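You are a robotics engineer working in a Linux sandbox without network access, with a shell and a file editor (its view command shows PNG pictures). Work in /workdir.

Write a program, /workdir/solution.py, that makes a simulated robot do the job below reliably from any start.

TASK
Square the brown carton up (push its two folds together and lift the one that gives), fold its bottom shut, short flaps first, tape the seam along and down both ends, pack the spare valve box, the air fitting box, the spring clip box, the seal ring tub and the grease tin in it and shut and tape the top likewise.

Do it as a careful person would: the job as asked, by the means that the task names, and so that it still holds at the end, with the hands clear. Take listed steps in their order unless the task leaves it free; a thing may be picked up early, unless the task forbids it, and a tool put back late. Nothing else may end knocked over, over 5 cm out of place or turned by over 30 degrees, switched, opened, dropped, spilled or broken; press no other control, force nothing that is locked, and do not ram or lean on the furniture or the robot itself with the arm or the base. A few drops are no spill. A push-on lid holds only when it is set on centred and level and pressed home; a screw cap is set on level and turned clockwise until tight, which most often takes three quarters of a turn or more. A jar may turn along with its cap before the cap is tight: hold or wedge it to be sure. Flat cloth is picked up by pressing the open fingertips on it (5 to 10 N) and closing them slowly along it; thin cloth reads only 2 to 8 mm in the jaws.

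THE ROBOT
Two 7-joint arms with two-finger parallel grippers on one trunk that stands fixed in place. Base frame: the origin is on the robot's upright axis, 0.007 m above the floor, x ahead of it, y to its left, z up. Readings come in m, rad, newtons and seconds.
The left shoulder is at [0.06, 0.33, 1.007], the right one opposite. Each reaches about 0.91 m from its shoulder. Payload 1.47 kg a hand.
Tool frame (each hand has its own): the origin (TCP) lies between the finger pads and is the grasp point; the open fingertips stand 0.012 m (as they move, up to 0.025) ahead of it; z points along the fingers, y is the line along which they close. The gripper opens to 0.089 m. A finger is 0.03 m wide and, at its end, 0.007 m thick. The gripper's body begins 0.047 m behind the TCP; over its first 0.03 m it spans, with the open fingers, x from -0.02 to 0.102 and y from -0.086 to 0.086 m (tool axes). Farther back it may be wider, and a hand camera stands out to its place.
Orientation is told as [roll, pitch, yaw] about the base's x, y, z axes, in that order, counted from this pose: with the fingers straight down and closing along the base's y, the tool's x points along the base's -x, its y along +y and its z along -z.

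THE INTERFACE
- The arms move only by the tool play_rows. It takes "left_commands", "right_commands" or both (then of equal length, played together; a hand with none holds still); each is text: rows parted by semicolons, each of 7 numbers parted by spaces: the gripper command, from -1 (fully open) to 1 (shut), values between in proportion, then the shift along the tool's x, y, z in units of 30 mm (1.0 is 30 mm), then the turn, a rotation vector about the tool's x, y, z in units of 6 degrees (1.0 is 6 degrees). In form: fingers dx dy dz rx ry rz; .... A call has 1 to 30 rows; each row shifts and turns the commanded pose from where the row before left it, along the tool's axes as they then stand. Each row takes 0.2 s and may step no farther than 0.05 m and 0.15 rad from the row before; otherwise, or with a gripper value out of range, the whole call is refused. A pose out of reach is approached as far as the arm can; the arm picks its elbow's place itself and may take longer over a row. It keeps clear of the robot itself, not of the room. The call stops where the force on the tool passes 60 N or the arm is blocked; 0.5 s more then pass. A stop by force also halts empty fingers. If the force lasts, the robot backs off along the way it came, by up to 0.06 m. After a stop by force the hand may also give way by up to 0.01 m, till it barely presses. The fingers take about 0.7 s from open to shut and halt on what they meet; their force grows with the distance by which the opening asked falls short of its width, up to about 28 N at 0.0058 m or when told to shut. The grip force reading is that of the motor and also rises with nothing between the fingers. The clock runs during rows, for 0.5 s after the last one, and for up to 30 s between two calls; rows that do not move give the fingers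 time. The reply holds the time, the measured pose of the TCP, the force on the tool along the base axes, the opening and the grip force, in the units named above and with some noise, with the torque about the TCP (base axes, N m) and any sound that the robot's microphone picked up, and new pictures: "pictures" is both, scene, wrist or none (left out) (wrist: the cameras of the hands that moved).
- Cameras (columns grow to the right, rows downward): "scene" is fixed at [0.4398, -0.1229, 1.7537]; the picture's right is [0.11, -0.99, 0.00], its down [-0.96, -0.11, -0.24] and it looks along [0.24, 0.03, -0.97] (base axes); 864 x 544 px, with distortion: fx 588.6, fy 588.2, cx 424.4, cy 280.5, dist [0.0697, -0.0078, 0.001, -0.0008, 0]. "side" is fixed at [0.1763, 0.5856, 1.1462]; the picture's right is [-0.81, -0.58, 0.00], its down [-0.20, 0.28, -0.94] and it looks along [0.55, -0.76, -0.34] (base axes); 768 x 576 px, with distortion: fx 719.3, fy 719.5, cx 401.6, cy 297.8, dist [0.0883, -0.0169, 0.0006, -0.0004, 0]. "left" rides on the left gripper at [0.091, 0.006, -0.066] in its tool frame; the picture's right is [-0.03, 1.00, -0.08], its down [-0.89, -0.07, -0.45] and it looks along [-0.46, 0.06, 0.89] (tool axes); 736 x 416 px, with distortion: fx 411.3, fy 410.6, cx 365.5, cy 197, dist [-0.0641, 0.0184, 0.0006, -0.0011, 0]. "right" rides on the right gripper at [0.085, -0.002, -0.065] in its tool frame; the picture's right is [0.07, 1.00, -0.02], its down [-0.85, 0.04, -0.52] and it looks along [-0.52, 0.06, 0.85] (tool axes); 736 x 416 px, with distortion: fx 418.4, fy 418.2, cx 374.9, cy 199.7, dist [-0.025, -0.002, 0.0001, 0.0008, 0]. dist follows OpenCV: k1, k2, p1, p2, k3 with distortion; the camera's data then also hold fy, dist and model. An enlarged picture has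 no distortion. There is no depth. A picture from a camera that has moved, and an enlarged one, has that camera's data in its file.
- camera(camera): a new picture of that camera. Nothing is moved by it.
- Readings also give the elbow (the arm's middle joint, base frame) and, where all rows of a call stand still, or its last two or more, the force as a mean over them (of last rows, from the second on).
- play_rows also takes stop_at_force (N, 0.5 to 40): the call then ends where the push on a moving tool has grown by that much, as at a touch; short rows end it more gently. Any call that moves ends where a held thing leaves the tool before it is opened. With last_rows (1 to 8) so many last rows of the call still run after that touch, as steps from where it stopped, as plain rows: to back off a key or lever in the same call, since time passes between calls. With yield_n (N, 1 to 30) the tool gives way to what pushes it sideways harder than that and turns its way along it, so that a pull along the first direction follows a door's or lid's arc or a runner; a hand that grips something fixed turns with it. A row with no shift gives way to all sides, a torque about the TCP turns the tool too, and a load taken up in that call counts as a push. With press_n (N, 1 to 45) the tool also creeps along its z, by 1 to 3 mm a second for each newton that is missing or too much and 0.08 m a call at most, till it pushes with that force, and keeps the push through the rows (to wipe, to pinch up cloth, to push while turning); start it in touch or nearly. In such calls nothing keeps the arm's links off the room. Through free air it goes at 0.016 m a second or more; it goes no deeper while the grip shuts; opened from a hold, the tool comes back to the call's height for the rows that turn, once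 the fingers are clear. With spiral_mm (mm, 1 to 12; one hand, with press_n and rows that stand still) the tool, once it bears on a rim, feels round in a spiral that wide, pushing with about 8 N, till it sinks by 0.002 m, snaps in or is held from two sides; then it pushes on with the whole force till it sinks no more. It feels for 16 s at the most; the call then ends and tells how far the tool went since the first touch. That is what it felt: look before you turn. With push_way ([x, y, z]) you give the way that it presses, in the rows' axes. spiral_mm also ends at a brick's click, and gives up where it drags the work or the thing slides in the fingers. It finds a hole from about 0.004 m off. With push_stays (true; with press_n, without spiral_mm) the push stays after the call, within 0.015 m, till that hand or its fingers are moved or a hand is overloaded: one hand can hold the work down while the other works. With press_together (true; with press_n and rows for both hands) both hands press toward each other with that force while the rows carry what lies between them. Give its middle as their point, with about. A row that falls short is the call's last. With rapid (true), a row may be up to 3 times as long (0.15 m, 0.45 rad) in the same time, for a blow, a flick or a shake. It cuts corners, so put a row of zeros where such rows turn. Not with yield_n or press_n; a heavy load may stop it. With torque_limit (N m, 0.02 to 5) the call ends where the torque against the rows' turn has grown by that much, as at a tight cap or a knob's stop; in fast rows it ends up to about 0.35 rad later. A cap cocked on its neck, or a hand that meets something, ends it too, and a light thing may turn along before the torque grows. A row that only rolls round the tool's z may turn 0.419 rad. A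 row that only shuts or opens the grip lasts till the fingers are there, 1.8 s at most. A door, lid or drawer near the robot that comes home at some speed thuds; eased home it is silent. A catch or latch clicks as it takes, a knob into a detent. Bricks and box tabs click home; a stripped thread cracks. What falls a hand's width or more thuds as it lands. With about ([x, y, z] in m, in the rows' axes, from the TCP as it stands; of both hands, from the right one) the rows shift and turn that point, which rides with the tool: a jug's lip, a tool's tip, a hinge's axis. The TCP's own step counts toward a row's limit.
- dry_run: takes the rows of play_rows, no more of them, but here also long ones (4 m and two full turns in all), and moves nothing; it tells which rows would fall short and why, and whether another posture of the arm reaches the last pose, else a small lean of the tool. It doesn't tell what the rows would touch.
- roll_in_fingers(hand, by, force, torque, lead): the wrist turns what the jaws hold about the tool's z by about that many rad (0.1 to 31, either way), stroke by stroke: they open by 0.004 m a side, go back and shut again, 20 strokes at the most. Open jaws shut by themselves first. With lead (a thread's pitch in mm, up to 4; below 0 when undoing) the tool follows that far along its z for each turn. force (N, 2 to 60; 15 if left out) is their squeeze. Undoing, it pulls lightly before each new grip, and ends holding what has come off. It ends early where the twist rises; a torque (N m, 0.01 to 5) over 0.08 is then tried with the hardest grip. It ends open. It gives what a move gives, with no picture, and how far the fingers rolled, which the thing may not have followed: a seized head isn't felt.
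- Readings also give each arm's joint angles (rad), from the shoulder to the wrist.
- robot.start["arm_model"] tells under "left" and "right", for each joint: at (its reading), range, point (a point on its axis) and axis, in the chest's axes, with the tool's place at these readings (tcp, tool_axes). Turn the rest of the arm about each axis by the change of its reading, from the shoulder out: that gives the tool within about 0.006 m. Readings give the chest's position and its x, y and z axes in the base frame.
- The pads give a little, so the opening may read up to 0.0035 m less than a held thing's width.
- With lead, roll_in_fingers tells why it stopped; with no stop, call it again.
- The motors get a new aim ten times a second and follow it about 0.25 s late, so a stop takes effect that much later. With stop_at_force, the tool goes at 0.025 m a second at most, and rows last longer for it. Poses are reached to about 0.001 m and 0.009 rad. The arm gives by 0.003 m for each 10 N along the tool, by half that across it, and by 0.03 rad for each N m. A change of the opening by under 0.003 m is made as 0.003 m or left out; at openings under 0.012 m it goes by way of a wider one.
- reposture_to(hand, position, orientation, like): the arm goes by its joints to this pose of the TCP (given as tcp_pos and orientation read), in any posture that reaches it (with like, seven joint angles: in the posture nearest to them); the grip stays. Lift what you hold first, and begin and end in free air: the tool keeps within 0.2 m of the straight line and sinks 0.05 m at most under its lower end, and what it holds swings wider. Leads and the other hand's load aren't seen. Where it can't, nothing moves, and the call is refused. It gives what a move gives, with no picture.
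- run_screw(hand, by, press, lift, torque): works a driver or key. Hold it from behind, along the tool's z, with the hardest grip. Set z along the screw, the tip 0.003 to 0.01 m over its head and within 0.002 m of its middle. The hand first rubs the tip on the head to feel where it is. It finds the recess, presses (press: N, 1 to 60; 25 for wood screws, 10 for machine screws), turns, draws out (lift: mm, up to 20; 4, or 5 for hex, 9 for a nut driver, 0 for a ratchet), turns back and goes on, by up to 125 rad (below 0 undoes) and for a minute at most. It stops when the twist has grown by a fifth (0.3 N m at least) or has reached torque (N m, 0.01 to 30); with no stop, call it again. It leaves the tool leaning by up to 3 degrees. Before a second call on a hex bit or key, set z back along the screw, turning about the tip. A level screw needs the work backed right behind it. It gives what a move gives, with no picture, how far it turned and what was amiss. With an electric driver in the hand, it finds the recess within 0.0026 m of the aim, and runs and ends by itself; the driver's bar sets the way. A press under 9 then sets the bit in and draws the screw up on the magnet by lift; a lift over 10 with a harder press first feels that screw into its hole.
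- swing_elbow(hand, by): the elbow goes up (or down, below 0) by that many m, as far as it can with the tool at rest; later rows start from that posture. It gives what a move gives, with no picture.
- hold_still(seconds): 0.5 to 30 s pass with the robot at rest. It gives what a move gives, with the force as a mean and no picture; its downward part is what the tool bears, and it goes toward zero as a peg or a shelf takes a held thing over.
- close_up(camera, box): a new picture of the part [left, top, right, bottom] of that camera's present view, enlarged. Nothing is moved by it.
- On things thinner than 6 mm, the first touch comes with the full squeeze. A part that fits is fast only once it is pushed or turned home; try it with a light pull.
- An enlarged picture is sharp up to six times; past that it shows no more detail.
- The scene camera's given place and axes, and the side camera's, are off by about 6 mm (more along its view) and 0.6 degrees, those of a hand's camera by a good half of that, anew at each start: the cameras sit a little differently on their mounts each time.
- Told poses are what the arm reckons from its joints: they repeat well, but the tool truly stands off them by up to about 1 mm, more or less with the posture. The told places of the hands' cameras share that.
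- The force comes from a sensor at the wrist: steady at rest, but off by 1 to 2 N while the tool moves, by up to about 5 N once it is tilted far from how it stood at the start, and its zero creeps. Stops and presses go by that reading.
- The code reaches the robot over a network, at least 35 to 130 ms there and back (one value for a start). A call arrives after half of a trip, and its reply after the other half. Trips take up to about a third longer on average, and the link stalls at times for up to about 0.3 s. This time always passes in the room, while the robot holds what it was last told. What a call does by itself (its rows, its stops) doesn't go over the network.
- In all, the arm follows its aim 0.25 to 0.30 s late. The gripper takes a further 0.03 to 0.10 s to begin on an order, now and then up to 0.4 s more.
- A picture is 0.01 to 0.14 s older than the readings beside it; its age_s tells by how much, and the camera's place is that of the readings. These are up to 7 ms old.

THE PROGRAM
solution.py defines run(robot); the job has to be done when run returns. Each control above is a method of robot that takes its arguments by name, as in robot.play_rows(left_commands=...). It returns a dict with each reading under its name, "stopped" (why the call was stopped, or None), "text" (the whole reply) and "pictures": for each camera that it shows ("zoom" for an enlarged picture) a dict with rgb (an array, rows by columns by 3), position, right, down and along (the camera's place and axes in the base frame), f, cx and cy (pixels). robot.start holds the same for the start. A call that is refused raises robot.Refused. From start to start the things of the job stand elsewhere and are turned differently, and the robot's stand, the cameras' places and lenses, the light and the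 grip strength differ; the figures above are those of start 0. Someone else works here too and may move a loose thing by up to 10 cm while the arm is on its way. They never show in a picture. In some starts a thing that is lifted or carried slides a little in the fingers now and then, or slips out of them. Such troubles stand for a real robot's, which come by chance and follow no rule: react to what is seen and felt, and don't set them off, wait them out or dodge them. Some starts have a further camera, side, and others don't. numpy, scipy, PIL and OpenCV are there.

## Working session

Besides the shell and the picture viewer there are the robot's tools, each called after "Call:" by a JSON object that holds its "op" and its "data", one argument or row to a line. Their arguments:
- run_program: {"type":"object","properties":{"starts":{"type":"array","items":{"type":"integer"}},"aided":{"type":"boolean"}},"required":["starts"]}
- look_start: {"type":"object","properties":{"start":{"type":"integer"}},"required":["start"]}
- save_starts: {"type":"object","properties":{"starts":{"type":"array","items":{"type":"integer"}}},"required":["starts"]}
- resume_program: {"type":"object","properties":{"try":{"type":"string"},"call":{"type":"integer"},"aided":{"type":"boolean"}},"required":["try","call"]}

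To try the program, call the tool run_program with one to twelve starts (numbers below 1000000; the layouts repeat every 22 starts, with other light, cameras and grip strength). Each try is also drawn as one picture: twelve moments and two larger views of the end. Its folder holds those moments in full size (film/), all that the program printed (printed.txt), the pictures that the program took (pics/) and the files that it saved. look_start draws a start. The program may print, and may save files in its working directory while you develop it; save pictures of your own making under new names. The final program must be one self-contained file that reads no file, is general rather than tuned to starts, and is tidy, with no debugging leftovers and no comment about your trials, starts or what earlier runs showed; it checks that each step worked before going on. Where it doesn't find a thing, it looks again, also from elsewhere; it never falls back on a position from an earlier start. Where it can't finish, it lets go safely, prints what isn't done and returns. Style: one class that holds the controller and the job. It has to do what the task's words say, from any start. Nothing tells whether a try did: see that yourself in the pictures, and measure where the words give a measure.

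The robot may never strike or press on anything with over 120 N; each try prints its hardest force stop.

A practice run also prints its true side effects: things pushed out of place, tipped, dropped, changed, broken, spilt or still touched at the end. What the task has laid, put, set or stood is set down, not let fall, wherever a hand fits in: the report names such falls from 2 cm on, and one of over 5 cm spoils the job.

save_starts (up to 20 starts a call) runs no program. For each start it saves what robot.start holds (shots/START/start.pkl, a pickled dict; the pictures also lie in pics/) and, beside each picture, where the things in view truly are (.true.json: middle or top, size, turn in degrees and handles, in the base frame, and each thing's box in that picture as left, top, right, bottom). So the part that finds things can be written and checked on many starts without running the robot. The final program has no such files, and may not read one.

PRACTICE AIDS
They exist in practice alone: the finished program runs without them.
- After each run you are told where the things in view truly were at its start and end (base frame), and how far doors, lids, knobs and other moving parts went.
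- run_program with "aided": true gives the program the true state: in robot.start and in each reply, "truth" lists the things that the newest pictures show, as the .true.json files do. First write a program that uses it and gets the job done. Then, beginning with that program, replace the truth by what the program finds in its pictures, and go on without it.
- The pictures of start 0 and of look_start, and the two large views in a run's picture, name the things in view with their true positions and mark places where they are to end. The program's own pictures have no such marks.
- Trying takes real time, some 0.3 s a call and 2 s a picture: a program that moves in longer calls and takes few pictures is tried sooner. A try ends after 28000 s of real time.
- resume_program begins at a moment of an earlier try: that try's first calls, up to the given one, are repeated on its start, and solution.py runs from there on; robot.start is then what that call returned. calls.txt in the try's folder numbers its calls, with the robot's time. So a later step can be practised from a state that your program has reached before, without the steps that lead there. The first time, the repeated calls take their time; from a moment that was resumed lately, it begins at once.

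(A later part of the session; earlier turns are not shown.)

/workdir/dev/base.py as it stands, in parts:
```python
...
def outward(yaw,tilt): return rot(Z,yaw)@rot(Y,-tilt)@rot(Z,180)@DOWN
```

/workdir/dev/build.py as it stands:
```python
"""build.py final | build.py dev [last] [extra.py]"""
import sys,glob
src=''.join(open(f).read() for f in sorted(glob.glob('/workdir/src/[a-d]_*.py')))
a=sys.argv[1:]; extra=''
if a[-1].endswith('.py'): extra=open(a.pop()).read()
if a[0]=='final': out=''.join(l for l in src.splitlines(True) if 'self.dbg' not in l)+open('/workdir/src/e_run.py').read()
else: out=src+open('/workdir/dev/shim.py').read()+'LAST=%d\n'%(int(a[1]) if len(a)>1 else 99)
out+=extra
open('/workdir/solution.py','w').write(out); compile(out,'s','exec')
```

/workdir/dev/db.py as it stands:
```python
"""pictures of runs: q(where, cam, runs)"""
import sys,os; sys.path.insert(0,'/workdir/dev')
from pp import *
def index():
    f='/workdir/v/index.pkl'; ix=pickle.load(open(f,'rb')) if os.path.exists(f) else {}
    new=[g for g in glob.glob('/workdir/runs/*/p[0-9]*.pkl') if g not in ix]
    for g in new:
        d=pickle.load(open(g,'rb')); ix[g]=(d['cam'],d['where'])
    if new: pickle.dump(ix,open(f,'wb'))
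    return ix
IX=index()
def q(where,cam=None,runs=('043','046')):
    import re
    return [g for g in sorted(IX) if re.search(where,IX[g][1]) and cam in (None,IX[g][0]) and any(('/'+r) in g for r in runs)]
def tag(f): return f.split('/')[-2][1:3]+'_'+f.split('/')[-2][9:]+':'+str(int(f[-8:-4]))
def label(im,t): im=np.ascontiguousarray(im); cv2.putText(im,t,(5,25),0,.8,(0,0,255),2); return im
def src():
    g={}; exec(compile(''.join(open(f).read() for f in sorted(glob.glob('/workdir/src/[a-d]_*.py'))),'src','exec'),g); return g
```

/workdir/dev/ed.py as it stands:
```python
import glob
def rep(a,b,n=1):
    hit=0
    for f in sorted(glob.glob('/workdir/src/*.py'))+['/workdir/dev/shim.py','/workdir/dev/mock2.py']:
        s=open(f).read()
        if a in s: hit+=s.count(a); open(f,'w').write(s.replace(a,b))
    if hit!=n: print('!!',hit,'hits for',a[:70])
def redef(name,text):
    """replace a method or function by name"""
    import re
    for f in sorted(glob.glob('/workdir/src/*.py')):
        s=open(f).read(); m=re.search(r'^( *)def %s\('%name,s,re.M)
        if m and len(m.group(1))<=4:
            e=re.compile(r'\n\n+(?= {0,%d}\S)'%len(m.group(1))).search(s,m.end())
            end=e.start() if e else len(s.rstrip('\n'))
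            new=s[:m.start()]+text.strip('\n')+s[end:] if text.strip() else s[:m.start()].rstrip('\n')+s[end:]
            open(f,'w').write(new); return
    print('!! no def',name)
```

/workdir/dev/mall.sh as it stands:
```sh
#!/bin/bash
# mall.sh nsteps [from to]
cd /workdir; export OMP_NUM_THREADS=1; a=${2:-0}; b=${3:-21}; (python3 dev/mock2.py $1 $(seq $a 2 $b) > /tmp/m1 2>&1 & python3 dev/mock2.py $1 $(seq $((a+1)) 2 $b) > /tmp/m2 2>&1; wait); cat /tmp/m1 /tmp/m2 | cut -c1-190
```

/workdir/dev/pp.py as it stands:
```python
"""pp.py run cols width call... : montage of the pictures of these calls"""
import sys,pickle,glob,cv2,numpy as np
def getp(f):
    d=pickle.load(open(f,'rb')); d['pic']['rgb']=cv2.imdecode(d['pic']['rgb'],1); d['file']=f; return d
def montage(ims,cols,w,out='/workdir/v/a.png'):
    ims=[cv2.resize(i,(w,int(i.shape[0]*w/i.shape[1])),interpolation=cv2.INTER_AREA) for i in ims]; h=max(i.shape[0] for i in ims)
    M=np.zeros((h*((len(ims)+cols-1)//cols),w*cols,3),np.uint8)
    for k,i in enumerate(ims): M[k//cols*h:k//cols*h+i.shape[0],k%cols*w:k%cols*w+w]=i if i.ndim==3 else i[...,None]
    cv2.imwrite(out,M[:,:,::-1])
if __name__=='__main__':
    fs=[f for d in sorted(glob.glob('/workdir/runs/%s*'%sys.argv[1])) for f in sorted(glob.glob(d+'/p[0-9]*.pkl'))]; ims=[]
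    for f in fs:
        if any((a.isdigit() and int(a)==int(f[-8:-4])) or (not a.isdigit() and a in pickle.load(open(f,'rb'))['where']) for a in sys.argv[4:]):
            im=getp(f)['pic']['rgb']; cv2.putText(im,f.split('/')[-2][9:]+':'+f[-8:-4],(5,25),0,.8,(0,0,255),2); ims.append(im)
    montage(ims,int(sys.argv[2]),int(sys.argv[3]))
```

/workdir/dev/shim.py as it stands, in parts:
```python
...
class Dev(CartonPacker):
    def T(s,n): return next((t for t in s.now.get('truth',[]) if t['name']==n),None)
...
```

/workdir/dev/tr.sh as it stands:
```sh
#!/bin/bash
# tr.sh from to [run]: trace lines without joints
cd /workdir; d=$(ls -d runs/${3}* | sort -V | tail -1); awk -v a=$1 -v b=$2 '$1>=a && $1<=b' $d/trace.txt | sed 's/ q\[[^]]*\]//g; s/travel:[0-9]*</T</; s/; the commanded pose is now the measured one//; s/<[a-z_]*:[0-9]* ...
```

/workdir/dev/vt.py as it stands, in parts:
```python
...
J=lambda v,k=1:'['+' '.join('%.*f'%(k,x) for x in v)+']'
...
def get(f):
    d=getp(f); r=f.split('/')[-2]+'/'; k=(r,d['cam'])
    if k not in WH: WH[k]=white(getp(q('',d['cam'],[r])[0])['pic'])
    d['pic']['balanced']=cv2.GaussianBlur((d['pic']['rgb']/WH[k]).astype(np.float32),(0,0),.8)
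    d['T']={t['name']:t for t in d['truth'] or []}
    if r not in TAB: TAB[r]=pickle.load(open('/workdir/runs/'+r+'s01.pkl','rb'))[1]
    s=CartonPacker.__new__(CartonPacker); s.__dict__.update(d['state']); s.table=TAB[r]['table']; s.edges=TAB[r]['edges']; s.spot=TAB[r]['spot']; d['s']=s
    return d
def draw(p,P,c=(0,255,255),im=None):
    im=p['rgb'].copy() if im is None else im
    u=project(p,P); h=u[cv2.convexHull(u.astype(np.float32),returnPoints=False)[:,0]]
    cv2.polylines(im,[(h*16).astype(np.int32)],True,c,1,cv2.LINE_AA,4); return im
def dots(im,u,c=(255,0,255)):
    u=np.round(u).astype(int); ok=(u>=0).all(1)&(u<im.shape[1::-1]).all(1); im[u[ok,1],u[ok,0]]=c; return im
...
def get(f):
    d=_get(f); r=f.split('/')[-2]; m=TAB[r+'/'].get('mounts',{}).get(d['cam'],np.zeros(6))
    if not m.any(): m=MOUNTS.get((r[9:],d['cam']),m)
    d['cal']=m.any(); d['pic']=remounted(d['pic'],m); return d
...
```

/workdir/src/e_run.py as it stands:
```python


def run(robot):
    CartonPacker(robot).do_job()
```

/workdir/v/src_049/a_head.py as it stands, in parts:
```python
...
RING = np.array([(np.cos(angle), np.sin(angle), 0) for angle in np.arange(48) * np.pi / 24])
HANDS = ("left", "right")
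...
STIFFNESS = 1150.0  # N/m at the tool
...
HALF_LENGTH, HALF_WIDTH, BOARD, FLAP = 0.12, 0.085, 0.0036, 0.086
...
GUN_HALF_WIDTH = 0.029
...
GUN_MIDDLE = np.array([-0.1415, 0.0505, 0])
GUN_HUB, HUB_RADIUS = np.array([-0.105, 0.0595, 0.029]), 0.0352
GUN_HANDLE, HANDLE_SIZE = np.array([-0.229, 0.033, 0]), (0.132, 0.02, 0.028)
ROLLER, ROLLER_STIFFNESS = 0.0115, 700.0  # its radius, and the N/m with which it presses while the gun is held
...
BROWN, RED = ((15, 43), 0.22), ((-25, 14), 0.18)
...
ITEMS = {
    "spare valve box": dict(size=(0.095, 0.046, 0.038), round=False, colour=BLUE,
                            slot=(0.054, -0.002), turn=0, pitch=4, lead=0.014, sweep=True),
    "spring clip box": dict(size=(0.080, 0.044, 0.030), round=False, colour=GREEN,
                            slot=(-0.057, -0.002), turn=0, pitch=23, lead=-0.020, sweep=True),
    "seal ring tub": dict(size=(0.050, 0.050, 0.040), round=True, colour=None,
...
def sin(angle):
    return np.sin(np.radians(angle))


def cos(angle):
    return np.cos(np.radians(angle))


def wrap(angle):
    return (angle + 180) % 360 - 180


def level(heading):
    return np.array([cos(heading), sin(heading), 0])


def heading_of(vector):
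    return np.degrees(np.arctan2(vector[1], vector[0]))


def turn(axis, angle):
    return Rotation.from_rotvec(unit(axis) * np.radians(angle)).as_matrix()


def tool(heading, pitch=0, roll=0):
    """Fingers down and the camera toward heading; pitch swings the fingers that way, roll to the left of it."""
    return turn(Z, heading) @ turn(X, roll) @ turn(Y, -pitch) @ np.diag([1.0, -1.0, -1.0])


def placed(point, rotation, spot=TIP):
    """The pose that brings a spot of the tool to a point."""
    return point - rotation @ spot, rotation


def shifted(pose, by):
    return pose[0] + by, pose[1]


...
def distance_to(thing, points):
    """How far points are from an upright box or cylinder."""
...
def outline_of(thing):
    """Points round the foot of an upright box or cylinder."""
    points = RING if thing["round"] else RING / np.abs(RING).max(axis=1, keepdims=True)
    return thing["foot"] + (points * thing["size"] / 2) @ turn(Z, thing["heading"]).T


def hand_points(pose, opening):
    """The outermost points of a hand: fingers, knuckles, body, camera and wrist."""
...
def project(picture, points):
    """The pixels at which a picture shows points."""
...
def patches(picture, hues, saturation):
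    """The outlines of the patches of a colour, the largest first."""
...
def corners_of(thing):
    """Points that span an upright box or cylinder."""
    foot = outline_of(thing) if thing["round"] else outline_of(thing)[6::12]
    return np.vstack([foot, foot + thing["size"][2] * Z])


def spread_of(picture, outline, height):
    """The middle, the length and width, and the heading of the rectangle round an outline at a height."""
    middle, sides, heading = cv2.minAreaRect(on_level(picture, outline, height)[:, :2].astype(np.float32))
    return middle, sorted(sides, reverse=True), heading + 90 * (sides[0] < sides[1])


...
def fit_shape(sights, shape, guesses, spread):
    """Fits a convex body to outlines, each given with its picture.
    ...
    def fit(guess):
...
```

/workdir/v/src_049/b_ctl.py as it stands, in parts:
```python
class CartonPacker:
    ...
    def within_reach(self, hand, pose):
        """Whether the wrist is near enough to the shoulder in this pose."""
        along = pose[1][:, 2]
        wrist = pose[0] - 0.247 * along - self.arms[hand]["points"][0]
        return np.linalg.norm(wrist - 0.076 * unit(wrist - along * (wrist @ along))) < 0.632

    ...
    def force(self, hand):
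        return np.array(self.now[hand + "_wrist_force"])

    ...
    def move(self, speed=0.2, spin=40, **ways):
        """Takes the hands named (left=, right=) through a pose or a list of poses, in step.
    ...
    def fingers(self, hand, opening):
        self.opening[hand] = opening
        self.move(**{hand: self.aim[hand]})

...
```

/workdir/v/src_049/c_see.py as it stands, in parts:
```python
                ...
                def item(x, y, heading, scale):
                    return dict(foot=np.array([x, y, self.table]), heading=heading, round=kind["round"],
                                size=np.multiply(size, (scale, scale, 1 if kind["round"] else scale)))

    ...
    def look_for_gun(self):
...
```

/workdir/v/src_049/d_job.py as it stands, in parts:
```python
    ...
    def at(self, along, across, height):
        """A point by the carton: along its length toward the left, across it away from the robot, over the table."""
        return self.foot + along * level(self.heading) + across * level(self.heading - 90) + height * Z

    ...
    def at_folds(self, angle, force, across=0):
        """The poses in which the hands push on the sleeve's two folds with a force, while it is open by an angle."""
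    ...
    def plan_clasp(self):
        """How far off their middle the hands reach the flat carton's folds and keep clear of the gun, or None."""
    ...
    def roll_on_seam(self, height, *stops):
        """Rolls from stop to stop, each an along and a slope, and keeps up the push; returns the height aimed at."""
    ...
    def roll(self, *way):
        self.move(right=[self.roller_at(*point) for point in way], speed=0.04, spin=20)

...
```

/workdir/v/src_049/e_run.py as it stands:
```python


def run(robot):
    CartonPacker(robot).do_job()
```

```bash
cd /workdir && dev/tr.sh 239 248 049_start116 | cut -c1-140; echo; grep -m6 sleeve runs/049_start124/log.txt | grep -v '^!'; dev/tr.sh 113 118 049_start124 | cut -c1-150;  dev/tr.sh 130 132 049_start124 | cut -c1-150; python3 dev/pp.py 049_start124 3 480 110 111 112 119 120 133
```

```text
239 437 roll:1384 l p[627 -65 975] F[-7.4 3.9 21.9] o0.0/22 r p[382 40 1108] F[-0.5 -0.4 -2.7] o22.1/28 
240 438 bear_on_wall:1362 l p[627 -65 975] F[-7.1 3.7 21.6] o0.0/22 r p[377 44 1083] F[-0.5 -0.7 -2.7] o22.1/28 
241 440 bear_on_wall:1366 l p[627 -65 975] F[-7.4 3.7 21.7] o0.0/22 r p[384 38 1083] F[-0.5 -0.4 -2.7] o22.1/28 
242 441 bear_on_wall:1366 l p[627 -65 975] F[-7.3 3.7 21.8] o0.0/22 r p[392 34 1083] F[-0.4 0.0 -2.3] o22.1/28 
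243 442 bear_on_wall:1366 l p[627 -65 975] F[-6.9 3.7 21.5] o0.0/22 r p[400 29 1083] F[-0.4 -0.4 -2.8] o22.1/28 
244 443 bear_on_wall:1366 l p[627 -65 975] F[-7.0 3.6 21.7] o0.0/22 r p[408 24 1083] F[-0.6 -0.2 -2.9] o22.1/28 
245 444 bear_on_wall:1366 l p[627 -65 975] F[-7.1 3.5 22.0] o0.0/22 r p[416 20 1083] F[-0.5 -0.2 -2.7] o22.1/28 
246 445 bear_on_wall:1366 l p[627 -65 975] F[-7.0 3.6 21.5] o0.0/22 r p[423 16 1083] F[-0.6 -0.1 -2.3] o22.1/28 
247 446 bear_on_wall:1366 l p[627 -65 975] F[-7.0 3.6 21.8] o0.0/22 r p[431 11 1083] F[-0.6 -0.2 -2.7] o22.1/28 
248 447 bear_on_wall:1366 l p[627 -65 975] F[-6.9 3.5 21.8] o0.0/22 r p[438 7 1083] F[-0.5 -0.2 -2.4] o22.1/28 

  39 sleeve 0.1 [616 -270] 85.7 share 0.85 {}
  115 sleeve 0.2 [616 -272] 85.7 share 0.89 {}
  129 sleeve 0.3 [616 -272] 85.7 share 0.89 {}
  143 sleeve 0.3 [617 -271] 85.7 share 0.90 {}
113 188 fingers:472 r p[565 -137 1278] F[0.0 -0.3 -0.3] o88.7/0 
114 188 look_at_sleeve:748 right
115 188 look_at_sleeve:749 left
116 191 T r p[471 -586 870] F[0.0 -0.5 -0.8] o88.7/0 
117 194 T l p[508 -114 870] F[0.0 -0.2 0.2] o88.7/0 
118 196 open_sleeve:1071 l p[528 -113 812] F[-0.1 0.1 -0.8] o54.7/0 r p[497 -585 816] F[-0.3 -0.3 1.9] o54.7/1 stops so far: 1, the hardest at 60 N | 
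130 215 T r p[473 -584 871] F[-0.1 -0.3 -0.2] o88.7/0 stops so far: 1, the hardest at 60 N
131 218 T l p[508 -115 870] F[0.1 0.0 0.2] o88.7/0 stops so far: 1, the hardest at 60 N
132 220 open_sleeve:1071 l p[528 -113 812] F[-0.1 -0.2 -0.2] o54.7/0 r p[495 -586 816] F[-0.5 -0.6 2.2] o54.7/0 stops so far: 2, the hardest at 60 N |
```

View /workdir/v/a.png

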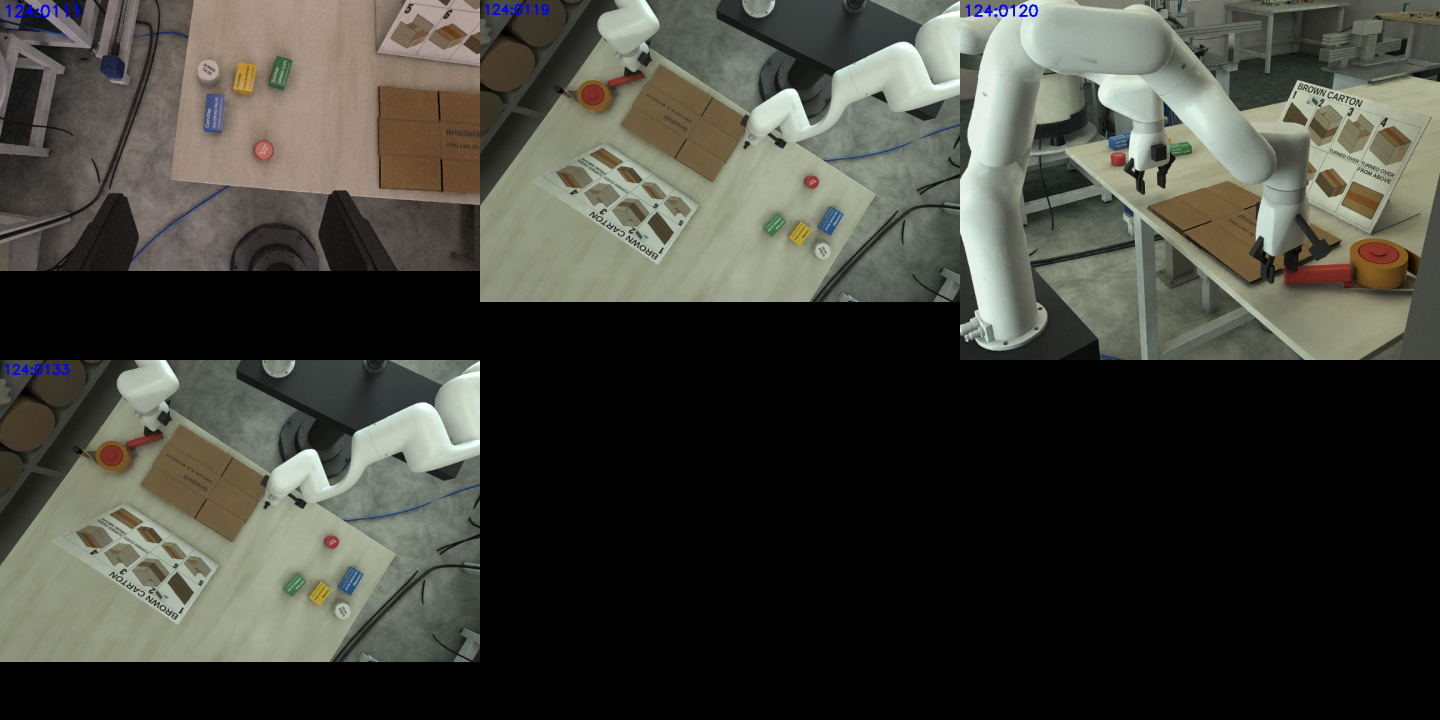

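```bash
cd /workdir && cat > /tmp/t.py <<'EOF'
import sys; sys.path.insert(0,'/workdir/dev')
from vt import *
ims=[]
for r in ('049_start124','049_start121','049_start117','048_start118','049_start123','049_start112'):
    f=q('look_at_sleeve','right',[r]); s=get(f[1])['s']; origin,axes=s.gun
    parts = [dict(foot=origin + axes @ [x, y, 0], heading=heading_of(axes[:, 0]), size=(*size, 0.04), round=size[0] == size[1])
                 for x, y, *size in ((*GUN_HUB[:2], 0.11, 0.11), (-0.15, 0.033, 0.3, 0.022), (-0.08, 0.025, 0.19, 0.075))]
    print(r,s.plan_clasp(),[(a,int(all(map(s.within_reach,HANDS,s.at_folds(2,-16,a)))),round(1e3*min(distance_to(p,hand_points(s.at_folds(2,-16,a)[1],o)).min() for p in parts for o in (.02,.055)))) for a in (-.1,-.07,-.04,0,.04,.07)])
    if r[-3:] in('124','118'):
        d=get(q('look_for_gun','right',[r])[0]); im=d['pic']['rgb']
        for p in parts: im=draw(d['pic'],outline_of(p),im=im)
        u=project(d['pic'],origin+axes@GUN_MIDDLE).astype(int); ims.append(im[max(u[1]-120,0):u[1]+140,u[0]-150:u[0]+150])
montage(ims,2,450)
EOF
python3 /tmp/t.py
```

```text
049_start124 -0.07 [(-0.1, 1, -11), (-0.07, 1, -10), (-0.04, 1, -10), (0, 0, -8), (0.04, 0, 10), (0.07, 0, 14)]
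049_start121 -0.1 [(-0.1, 1, 65), (-0.07, 0, 41), (-0.04, 0, 21), (0, 0, 5), (0.04, 0, -8), (0.07, 0, -8)]
049_start117 -0.1 [(-0.1, 1, 20), (-0.07, 0, 20), (-0.04, 0, 20), (0, 0, 11), (0.04, 0, -3), (0.07, 0, -23)]
048_start118 -0.1 [(-0.1, 1, 25), (-0.07, 1, 1), (-0.04, 1, -5), (0, 1, -34), (0.04, 0, -35), (0.07, 0, -36)]
049_start123 -0.04 [(-0.1, 1, 5), (-0.07, 1, 17), (-0.04, 1, 23), (0, 0, 23), (0.04, 0, 23), (0.07, 0, 23)]
049_start112 -0.04 [(-0.1, 1, -11), (-0.07, 1, -10), (-0.04, 1, -6), (0, 0, 10), (0.04, 0, 18), (0.07, 0, 18)]
```

View /workdir/v/a.png

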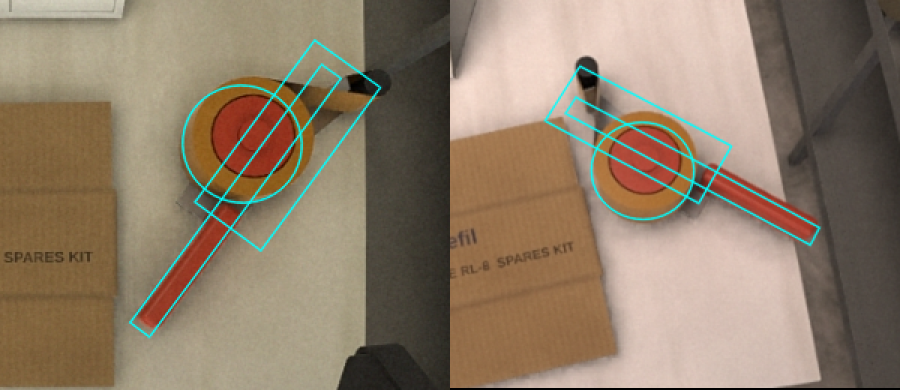

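```bash
cd /workdir && grep "sweep\|set_down.*put_in" runs/049_start124/trace.txt | sed 's/ q\[[^]]*\]//g; s/<put_in[^ ]*//; s/stops so far.*N//' | cut -c1-100; python3 - <<'EOF'
import sys; sys.path.insert(0,'/workdir/dev')
from vt import *
for r in sorted({f.split('/')[-2] for f in q('',None,['048','049'])}):
    f=q('look_at_carton.*<pack',None,[r+'/'])
    if not f: continue
    d=get(f[0]); T=d['T']; c=T['brown carton inside']; h=c['yaw']%180; o=[]
    for n,k in ITEMS.items():
        t=T[n]; v=np.array(t['centre'])-c['top']; o.append('%4.0f%4.0f'%(v@level(h)*1e3,v@level(h-90)*1e3)+('' if k['round'] else '%4.0f'%(wrap(2*(t['yaw']-h))/2)))
    print(r[9:],' |'.join(o))
EOF
```

```text
435 812 set_down:1003 l p[579 -76 804] F[-0.6 -0.3 0.5] o43.2/11  TOUCH
436 814 fingers:472<set_down:1005 l p[578 -76 803] F[-0.4 -0.6 0.1] o52.0/0 
438 816 fingers:472<sweep:1509 l p[578 -77 849] F[-0.6 -0.2 0.0] o0.0/23 
439 817 sweep:1511 l p[592 -43 838] F[-0.5 -0.2 0.0] o0.0/23 
440 820 sweep:1512 l p[584 -56 811] F[-0.1 0.8 1.7] o0.0/22  TOUCH
441 822 sweep:1513 l p[575 -71 846] F[-0.6 -0.4 -0.2] o0.0/23 
456 848 set_down:1003 l p[641 -113 797] F[-0.6 -0.5 0.3] o41.7/8  TOUCH
457 850 fingers:472<set_down:1005 l p[641 -113 798] F[-0.6 -0.3 0.1] o50.0/0 
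459 852 fingers:472<sweep:1509 l p[642 -114 843] F[-0.5 -0.2 -0.1] o0.0/21 
460 853 sweep:1511 l p[663 -85 832] F[-0.7 -0.6 -0.1] o0.0/21 
461 856 sweep:1512 l p[656 -95 803] F[-0.5 -0.6 -0.1] o0.0/20  TOUCH
462 858 sweep:1513 l p[646 -114 838] F[-0.7 -0.4 -0.1] o0.0/21 
477 884 set_down:1003 l p[607 -85 807] F[-0.4 0.0 -0.2] o53.6/25  TOUCH
478 885 fingers:472<set_down:1005 l p[607 -85 808] F[-0.6 -0.3 0.0] o62.1/0 
494 912 set_down:1003 l p[669 -102 800] F[-0.6 -0.4 0.5] o47.3/8  TOUCH
495 913 fingers:472<set_down:1005 l p[669 -102 800] F[-0.7 -0.5 0.2] o55.6/0 
511 939 set_down:1003 l p[561 -48 828] F[-0.5 -0.2 0.5] o47.6/28  TOUCH
512 940 fingers:472<set_down:1005 l p[561 -48 827] F[-0.4 -0.2 0.0] o55.9/0 
110   57 -62   0 | -67 -49  22 |  12   9 | -63  33  33 |  76  15
115   52 -62   0 | -69 -50  22 |   9   8 | -68  32  34 |  70  14
118   55 -61   0 | -67 -54  13 |  11   7 | -64  33  34 |  75  17
111   55 -64   0 | -67 -50  27 |  12   8 | -61  32  35 |  76  15
112   50 -61   0 | -71 -45  29 |  10   8 | -65  32  34 |  73  12
113   54 -62   0 | -78 -46  32 |  10  10 | -64  33  34 |  71  18
116   55 -62   0 | -69 -47  25 |  12   7 | -66  34  35 |  75  17
117   53 -63   0 | -71 -48  29 |   9   8 | -64  31  34 |  72  15
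119   54 -64   0 | -64 -52  24 |  11   7 | -64  33  34 |  76  15
120   53 -61   0 | -69 -52  13 |   8   7 | -66  32  34 |  73  15
121   52 -61   0 | -69 -50  17 |  10   6 | -67  33  35 |  72  14
122   50 -61   0 | -75 -46  28 |   8   7 | -66  31  34 |  70  14
123   54 -63   0 | -75 -47  30 |  12   8 | -63  32  34 |  75  14
124   54 -42 -16 | -63 -46  29 |   9   9 | -63  33  34 |  74  16
```

```bash
cd /workdir && cat > /tmp/e1.py <<'EOF'
import sys; sys.path.insert(0,'dev')
from ed import rep,redef
rep('''ROLLER, ROLLER_STIFFNESS = 0.0115, 700.0  # its radius, and the N/m with which it presses while the gun is held
''','''ROLLER = 0.0115
GUN_GIVE = 0.0014  # m/N by which the wrist gives to a push on the roller square to the handle
''')
rep('''            along -= end * np.clip((6.5 - push) / ROLLER_STIFFNESS, -0.004, 0.01)''','''            along -= end * np.clip((6.5 - push) * (1 / STIFFNESS + GUN_GIVE * sin(slope) ** 2), -0.004, 0.012)''')
rep('''        self.gun_weight, push = self.force("right"), 0
        for _ in range(8):''','''        self.gun_weight, push = self.force("right"), 0
        for _ in range(7):''')
rep('''            for _ in range(5):
                self.roll((along, height, slope))
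                push = (self.force("right") - self.gun_weight)[2]
                height = max(height + np.clip((push - 8.5) / ROLLER_STIFFNESS, -0.006, 0.003), -0.015)
                if push > 6:
                    break
''','''            for _ in range(3):
                self.roll((along, height, slope))
                push = np.linalg.norm(self.force("right") - self.gun_weight)
                height += np.clip((push - 8) * (1 / STIFFNESS + GUN_GIVE * cos(slope) ** 2), -0.005, 0.004)
                if push > 5.5:
                    break
            else:
                raise RuntimeError("the roller did not bear on the seam")
''')
rep('''        self.roll((far, -0.01, 76), (-end - 0.007, 0, 74), (-end - 0.003, 0.006, 73))
        height = self.roll_on_seam(0.005, (-end + 0.008, 73), (-0.075, 73), (-0.025, 73))
''','''        self.roll((far, -0.008, 76), (-end - 0.008, 0.003, 74), (-end - 0.004, ROLLER, 73), (-end + 0.006, ROLLER, 73))
        height = self.roll_on_seam(0.007, (-end + 0.014, 73), (-0.075, 73), (-0.025, 73))
''')
redef('at_folds','''
    def at_folds(self, angle, force, across=(0, 0)):
        """The poses in which the hands push on the sleeve's two folds with a force, while it is open by an angle."""
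        edge, give, climb = np.array([-0.015, 0, 0.0215]), force / STIFFNESS, np.interp(angle, [55, 90], [0, 0.06])
        left = self.at(HALF_LENGTH + 0.002 - give - climb * cos(angle), across[0], 0.001 + climb * sin(angle))
        right = self.at(give - HALF_LENGTH - 0.003 - 2 * HALF_WIDTH * cos(angle), across[1],
                        2 * HALF_WIDTH * sin(angle) - 0.005 - angle / 15000)
        return (placed(left, tool(self.heading, -np.clip(angle - 60, 0, 35)), edge),
                placed(right, tool(self.heading - 180, -np.clip(angle - 45, 0, 20)), edge))
''')
redef('plan_clasp','''
    def plan_clasp(self):
        """How far off its middle each hand reaches its fold of the flat carton and keeps clear of the gun, or None."""
        origin, axes = self.gun
        parts = [dict(foot=origin + axes @ [x, y, 0], heading=heading_of(axes[:, 0]), size=(*size, 0.04), round=size[0] == size[1])
                 for x, y, *size in ((*GUN_HUB[:2], 0.11, 0.11), (-0.15, 0.033, 0.3, 0.022), (-0.08, 0.012, 0.19, 0.05))]
        choices = []
        for across in itertools.product((0, -0.04, 0.04, -0.07, 0.07, -0.1, 0.1), repeat=2):
            poses = self.at_folds(2, -16, across)
            if np.ptp(across) < 0.15 and all(map(self.within_reach, HANDS, poses)):
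                room = min(distance_to(part, hand_points(poses[1], opening)).min() for part in parts for opening in (0.02, 0.055))
                if room > 0.003:
                    choices.append((min(room, 0.009) - 0.001 * (np.abs(across).sum() + 2 * np.ptp(across)), across))
        return max(choices)[1] if choices else None
''')
rep('''        across = self.plan_clasp()
''','''        self.look_for_gun()
        across = self.plan_clasp()
''')
rep('''for height in (0.065, 0.02)], speed=0.1)''','''for height in (0.08, 0.065)], speed=0.1)''')
rep('''            if across:
''','''            if any(across):
''')
rep('''        self.move(**{hand: shifted(pose, 0.02 * Z)}, speed=0.1)''','''        self.move(**{hand: shifted(pose, 0.05 * Z)}, speed=0.1)''')
rep('''lead=0.014, sweep=True''','''lead=0.014, sweep=(0.047, 4)''')
rep('''lead=-0.020, sweep=True''','''lead=-0.020, sweep=(-0.060, 30)''')
rep('sweep=False','sweep=None',3)
rep('''# sweep: whether it is then pushed over to the wall, where the open hand does not fit.''','''# sweep: how far along and at what pitch the fingers then push it over to the wall, where they do not fit when open.''')
rep('''            self.sweep(item, kind)''','''            self.sweep(item, *kind["sweep"])''')
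redef('sweep','''
    def sweep(self, item, along, pitch):
        """Pushes a box over to the near long wall; the fingers rise as they go, so that they do not wedge it."""
        _, width, height = item["size"]

        def finger(across, lift, roll):
            return placed(self.at(along, across, height + lift), tool(self.heading - 180, pitch, roll))

        self.fingers("left", 0)
        start, end = width / 2 + 0.017, width + 0.01 - HALF_WIDTH
        self.move(left=finger(start, 0.025, 14), speed=0.08)
        self.move(left=[finger(start, -0.012, 14), finger(start - 0.008, -0.012, 5), finger(end, -0.004, -8)], stop_at_force=7)
        self.move(left=[finger(end + 0.01, 0, -8), finger(0, 0.03, 0)], speed=0.08)
''')
rep("if a==0: s.angle=29","if a==(0,0): s.angle=29")
redef('find_gun','''
    def find_gun(self, picture):
        """The pose of the tape gun on the table, by its red hub and its red handle, or None."""
        middle, hubs, handles = self.table + GUN_HALF_WIDTH, [], []

        def hub(x, y):
            return [x, y, middle + GUN_HUB[2]] + HUB_RADIUS * RING

        def handle(x, y, heading):
            return corners_of(dict(foot=[x, y, middle - HANDLE_SIZE[2] / 2], heading=heading, size=HANDLE_SIZE, round=False))

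        for outline in patches(picture, *RED):
            place, (length, width), heading = spread_of(picture, outline, middle + 0.02)
            if 0.04 < length < 0.16 and width < 0.6 * length:
                handles.append(fit_shape([(picture, outline)], handle, [(*place, heading)], (0.05, 0.05, 30)))
            if 0.05 < length < 0.09:
                guesses = [place + by * level(heading + 90)[:2] for by in (0, 0.02, -0.02)]
                hubs.append(fit_shape([(picture, outline)], hub, guesses, (0.05, 0.05)))
        self.dbg = hubs, handles
        for (centre, share), ((x, y, heading), _) in itertools.product(sorted(hubs, key=lambda fit: -fit[1]), handles):
            # While the gun lies upside down, its side plate hides most of the hub.
            for twist, (flip, least_share) in itertools.product((0, 180), ((0, 0.4), (180, 0.22))):
                axes = turn(Z, heading + twist) @ turn(X, flip)
                origin = np.append(centre - (axes @ GUN_HUB)[:2], middle)
                if share > least_share and np.all(np.abs(([x, y, middle] - origin) @ axes - GUN_HANDLE) < (0.07, 0.015, 1)):
                    return origin, axes
        return None
''')
EOF
python3 /tmp/e1.py; cat > /tmp/t.py <<'EOF'
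import sys; sys.path.insert(0,'/workdir/dev')
from vt import *
ims=[]
for f in q('look_for_gun',None,['049_start114'])[2:7]:
    d=get(f); s=d['s']; g=s.find_gun(d['pic']); print(tag(f),g and (g[0],heading_of(g[1][:,0]),g[1][2,2]),[[(J(a,3),round(b,2)) for a,b in x] for x in s.dbg])
    im=d['pic']['rgb']
    for o in patches(d['pic'],*RED): dots(im,o,(0,255,0))
    u=project(d['pic'],np.array([.8,-.29,.79])).astype(int); ims.append(im[max(u[1]-130,0):u[1]+130,max(u[0]-170,0):u[0]+170])
montage(ims,5,290)
EOF
python3 /tmp/t.py | sed 's/np.float64//g'
```

```text
49_114:187 None [[('[0.830 -0.322]', (0.33))], [('[0.827 -0.199 85.478]', (0.26)), ('[0.810 -0.316 85.791]', (0.19))]]
49_114:189 (array([ 0.88, -0.43,  0.79]), (-94.26162523240907), (-1.0)) [[('[0.826 -0.322]', (0.34))], [('[0.858 -0.215 85.738]', (0.56)), ('[0.807 -0.315 67.411]', (0.17))]]
49_114:191 None [[('[0.828 -0.323]', (0.32))], [('[0.645 -0.916 21.973]', (0.34)), ('[0.808 -0.315 69.719]', (0.17))]]
49_114:193 (array([ 0.88, -0.43,  0.79]), (-93.85642831723258), (-0.9999999999999999)) [[('[0.830 -0.321]', (0.36))], [('[0.859 -0.211 86.144]', (0.64)), ('[0.812 -0.317 85.909]', (0.2))]]
49_114:195 (array([ 0.87, -0.43,  0.79]), (-94.80642088428932), (-0.9999999999999999)) [[('[0.627 0.292]', (0.4)), ('[0.817 -0.319]', (0.3))], [('[0.853 -0.183 85.194]', (0.78)), ('[0.796 -0.320 101.436]', (0.23))]]
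```

View /workdir/v/a.png

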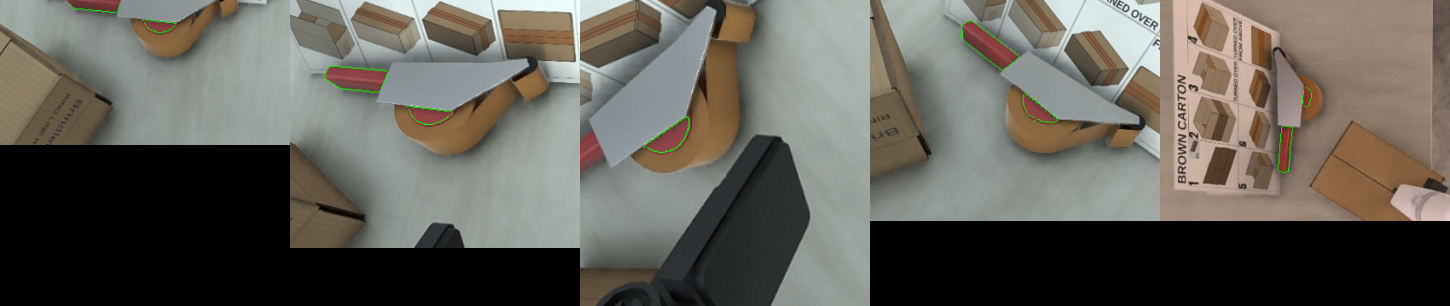

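```bash
cd /workdir && cat > /tmp/e1.py <<'EOF'
import sys; sys.path.insert(0,'dev')
from ed import rep,redef
rep('''            self.look_for_gun()
            if not self.within_reach("right", shifted(self.holding_gun''','''            self.look_for_gun()
            if self.gun[1][2, 2] < 0:
                raise RuntimeError("the tape gun lies upside down")
            if not self.within_reach("right", shifted(self.holding_gun''')
EOF
python3 /tmp/e1.py; dev/mall.sh 3 | grep -v jump | awk '/FAIL/ {print} /ok/ {n++} END {print n}'; python3 dev/build.py dev
```

```text
22
```

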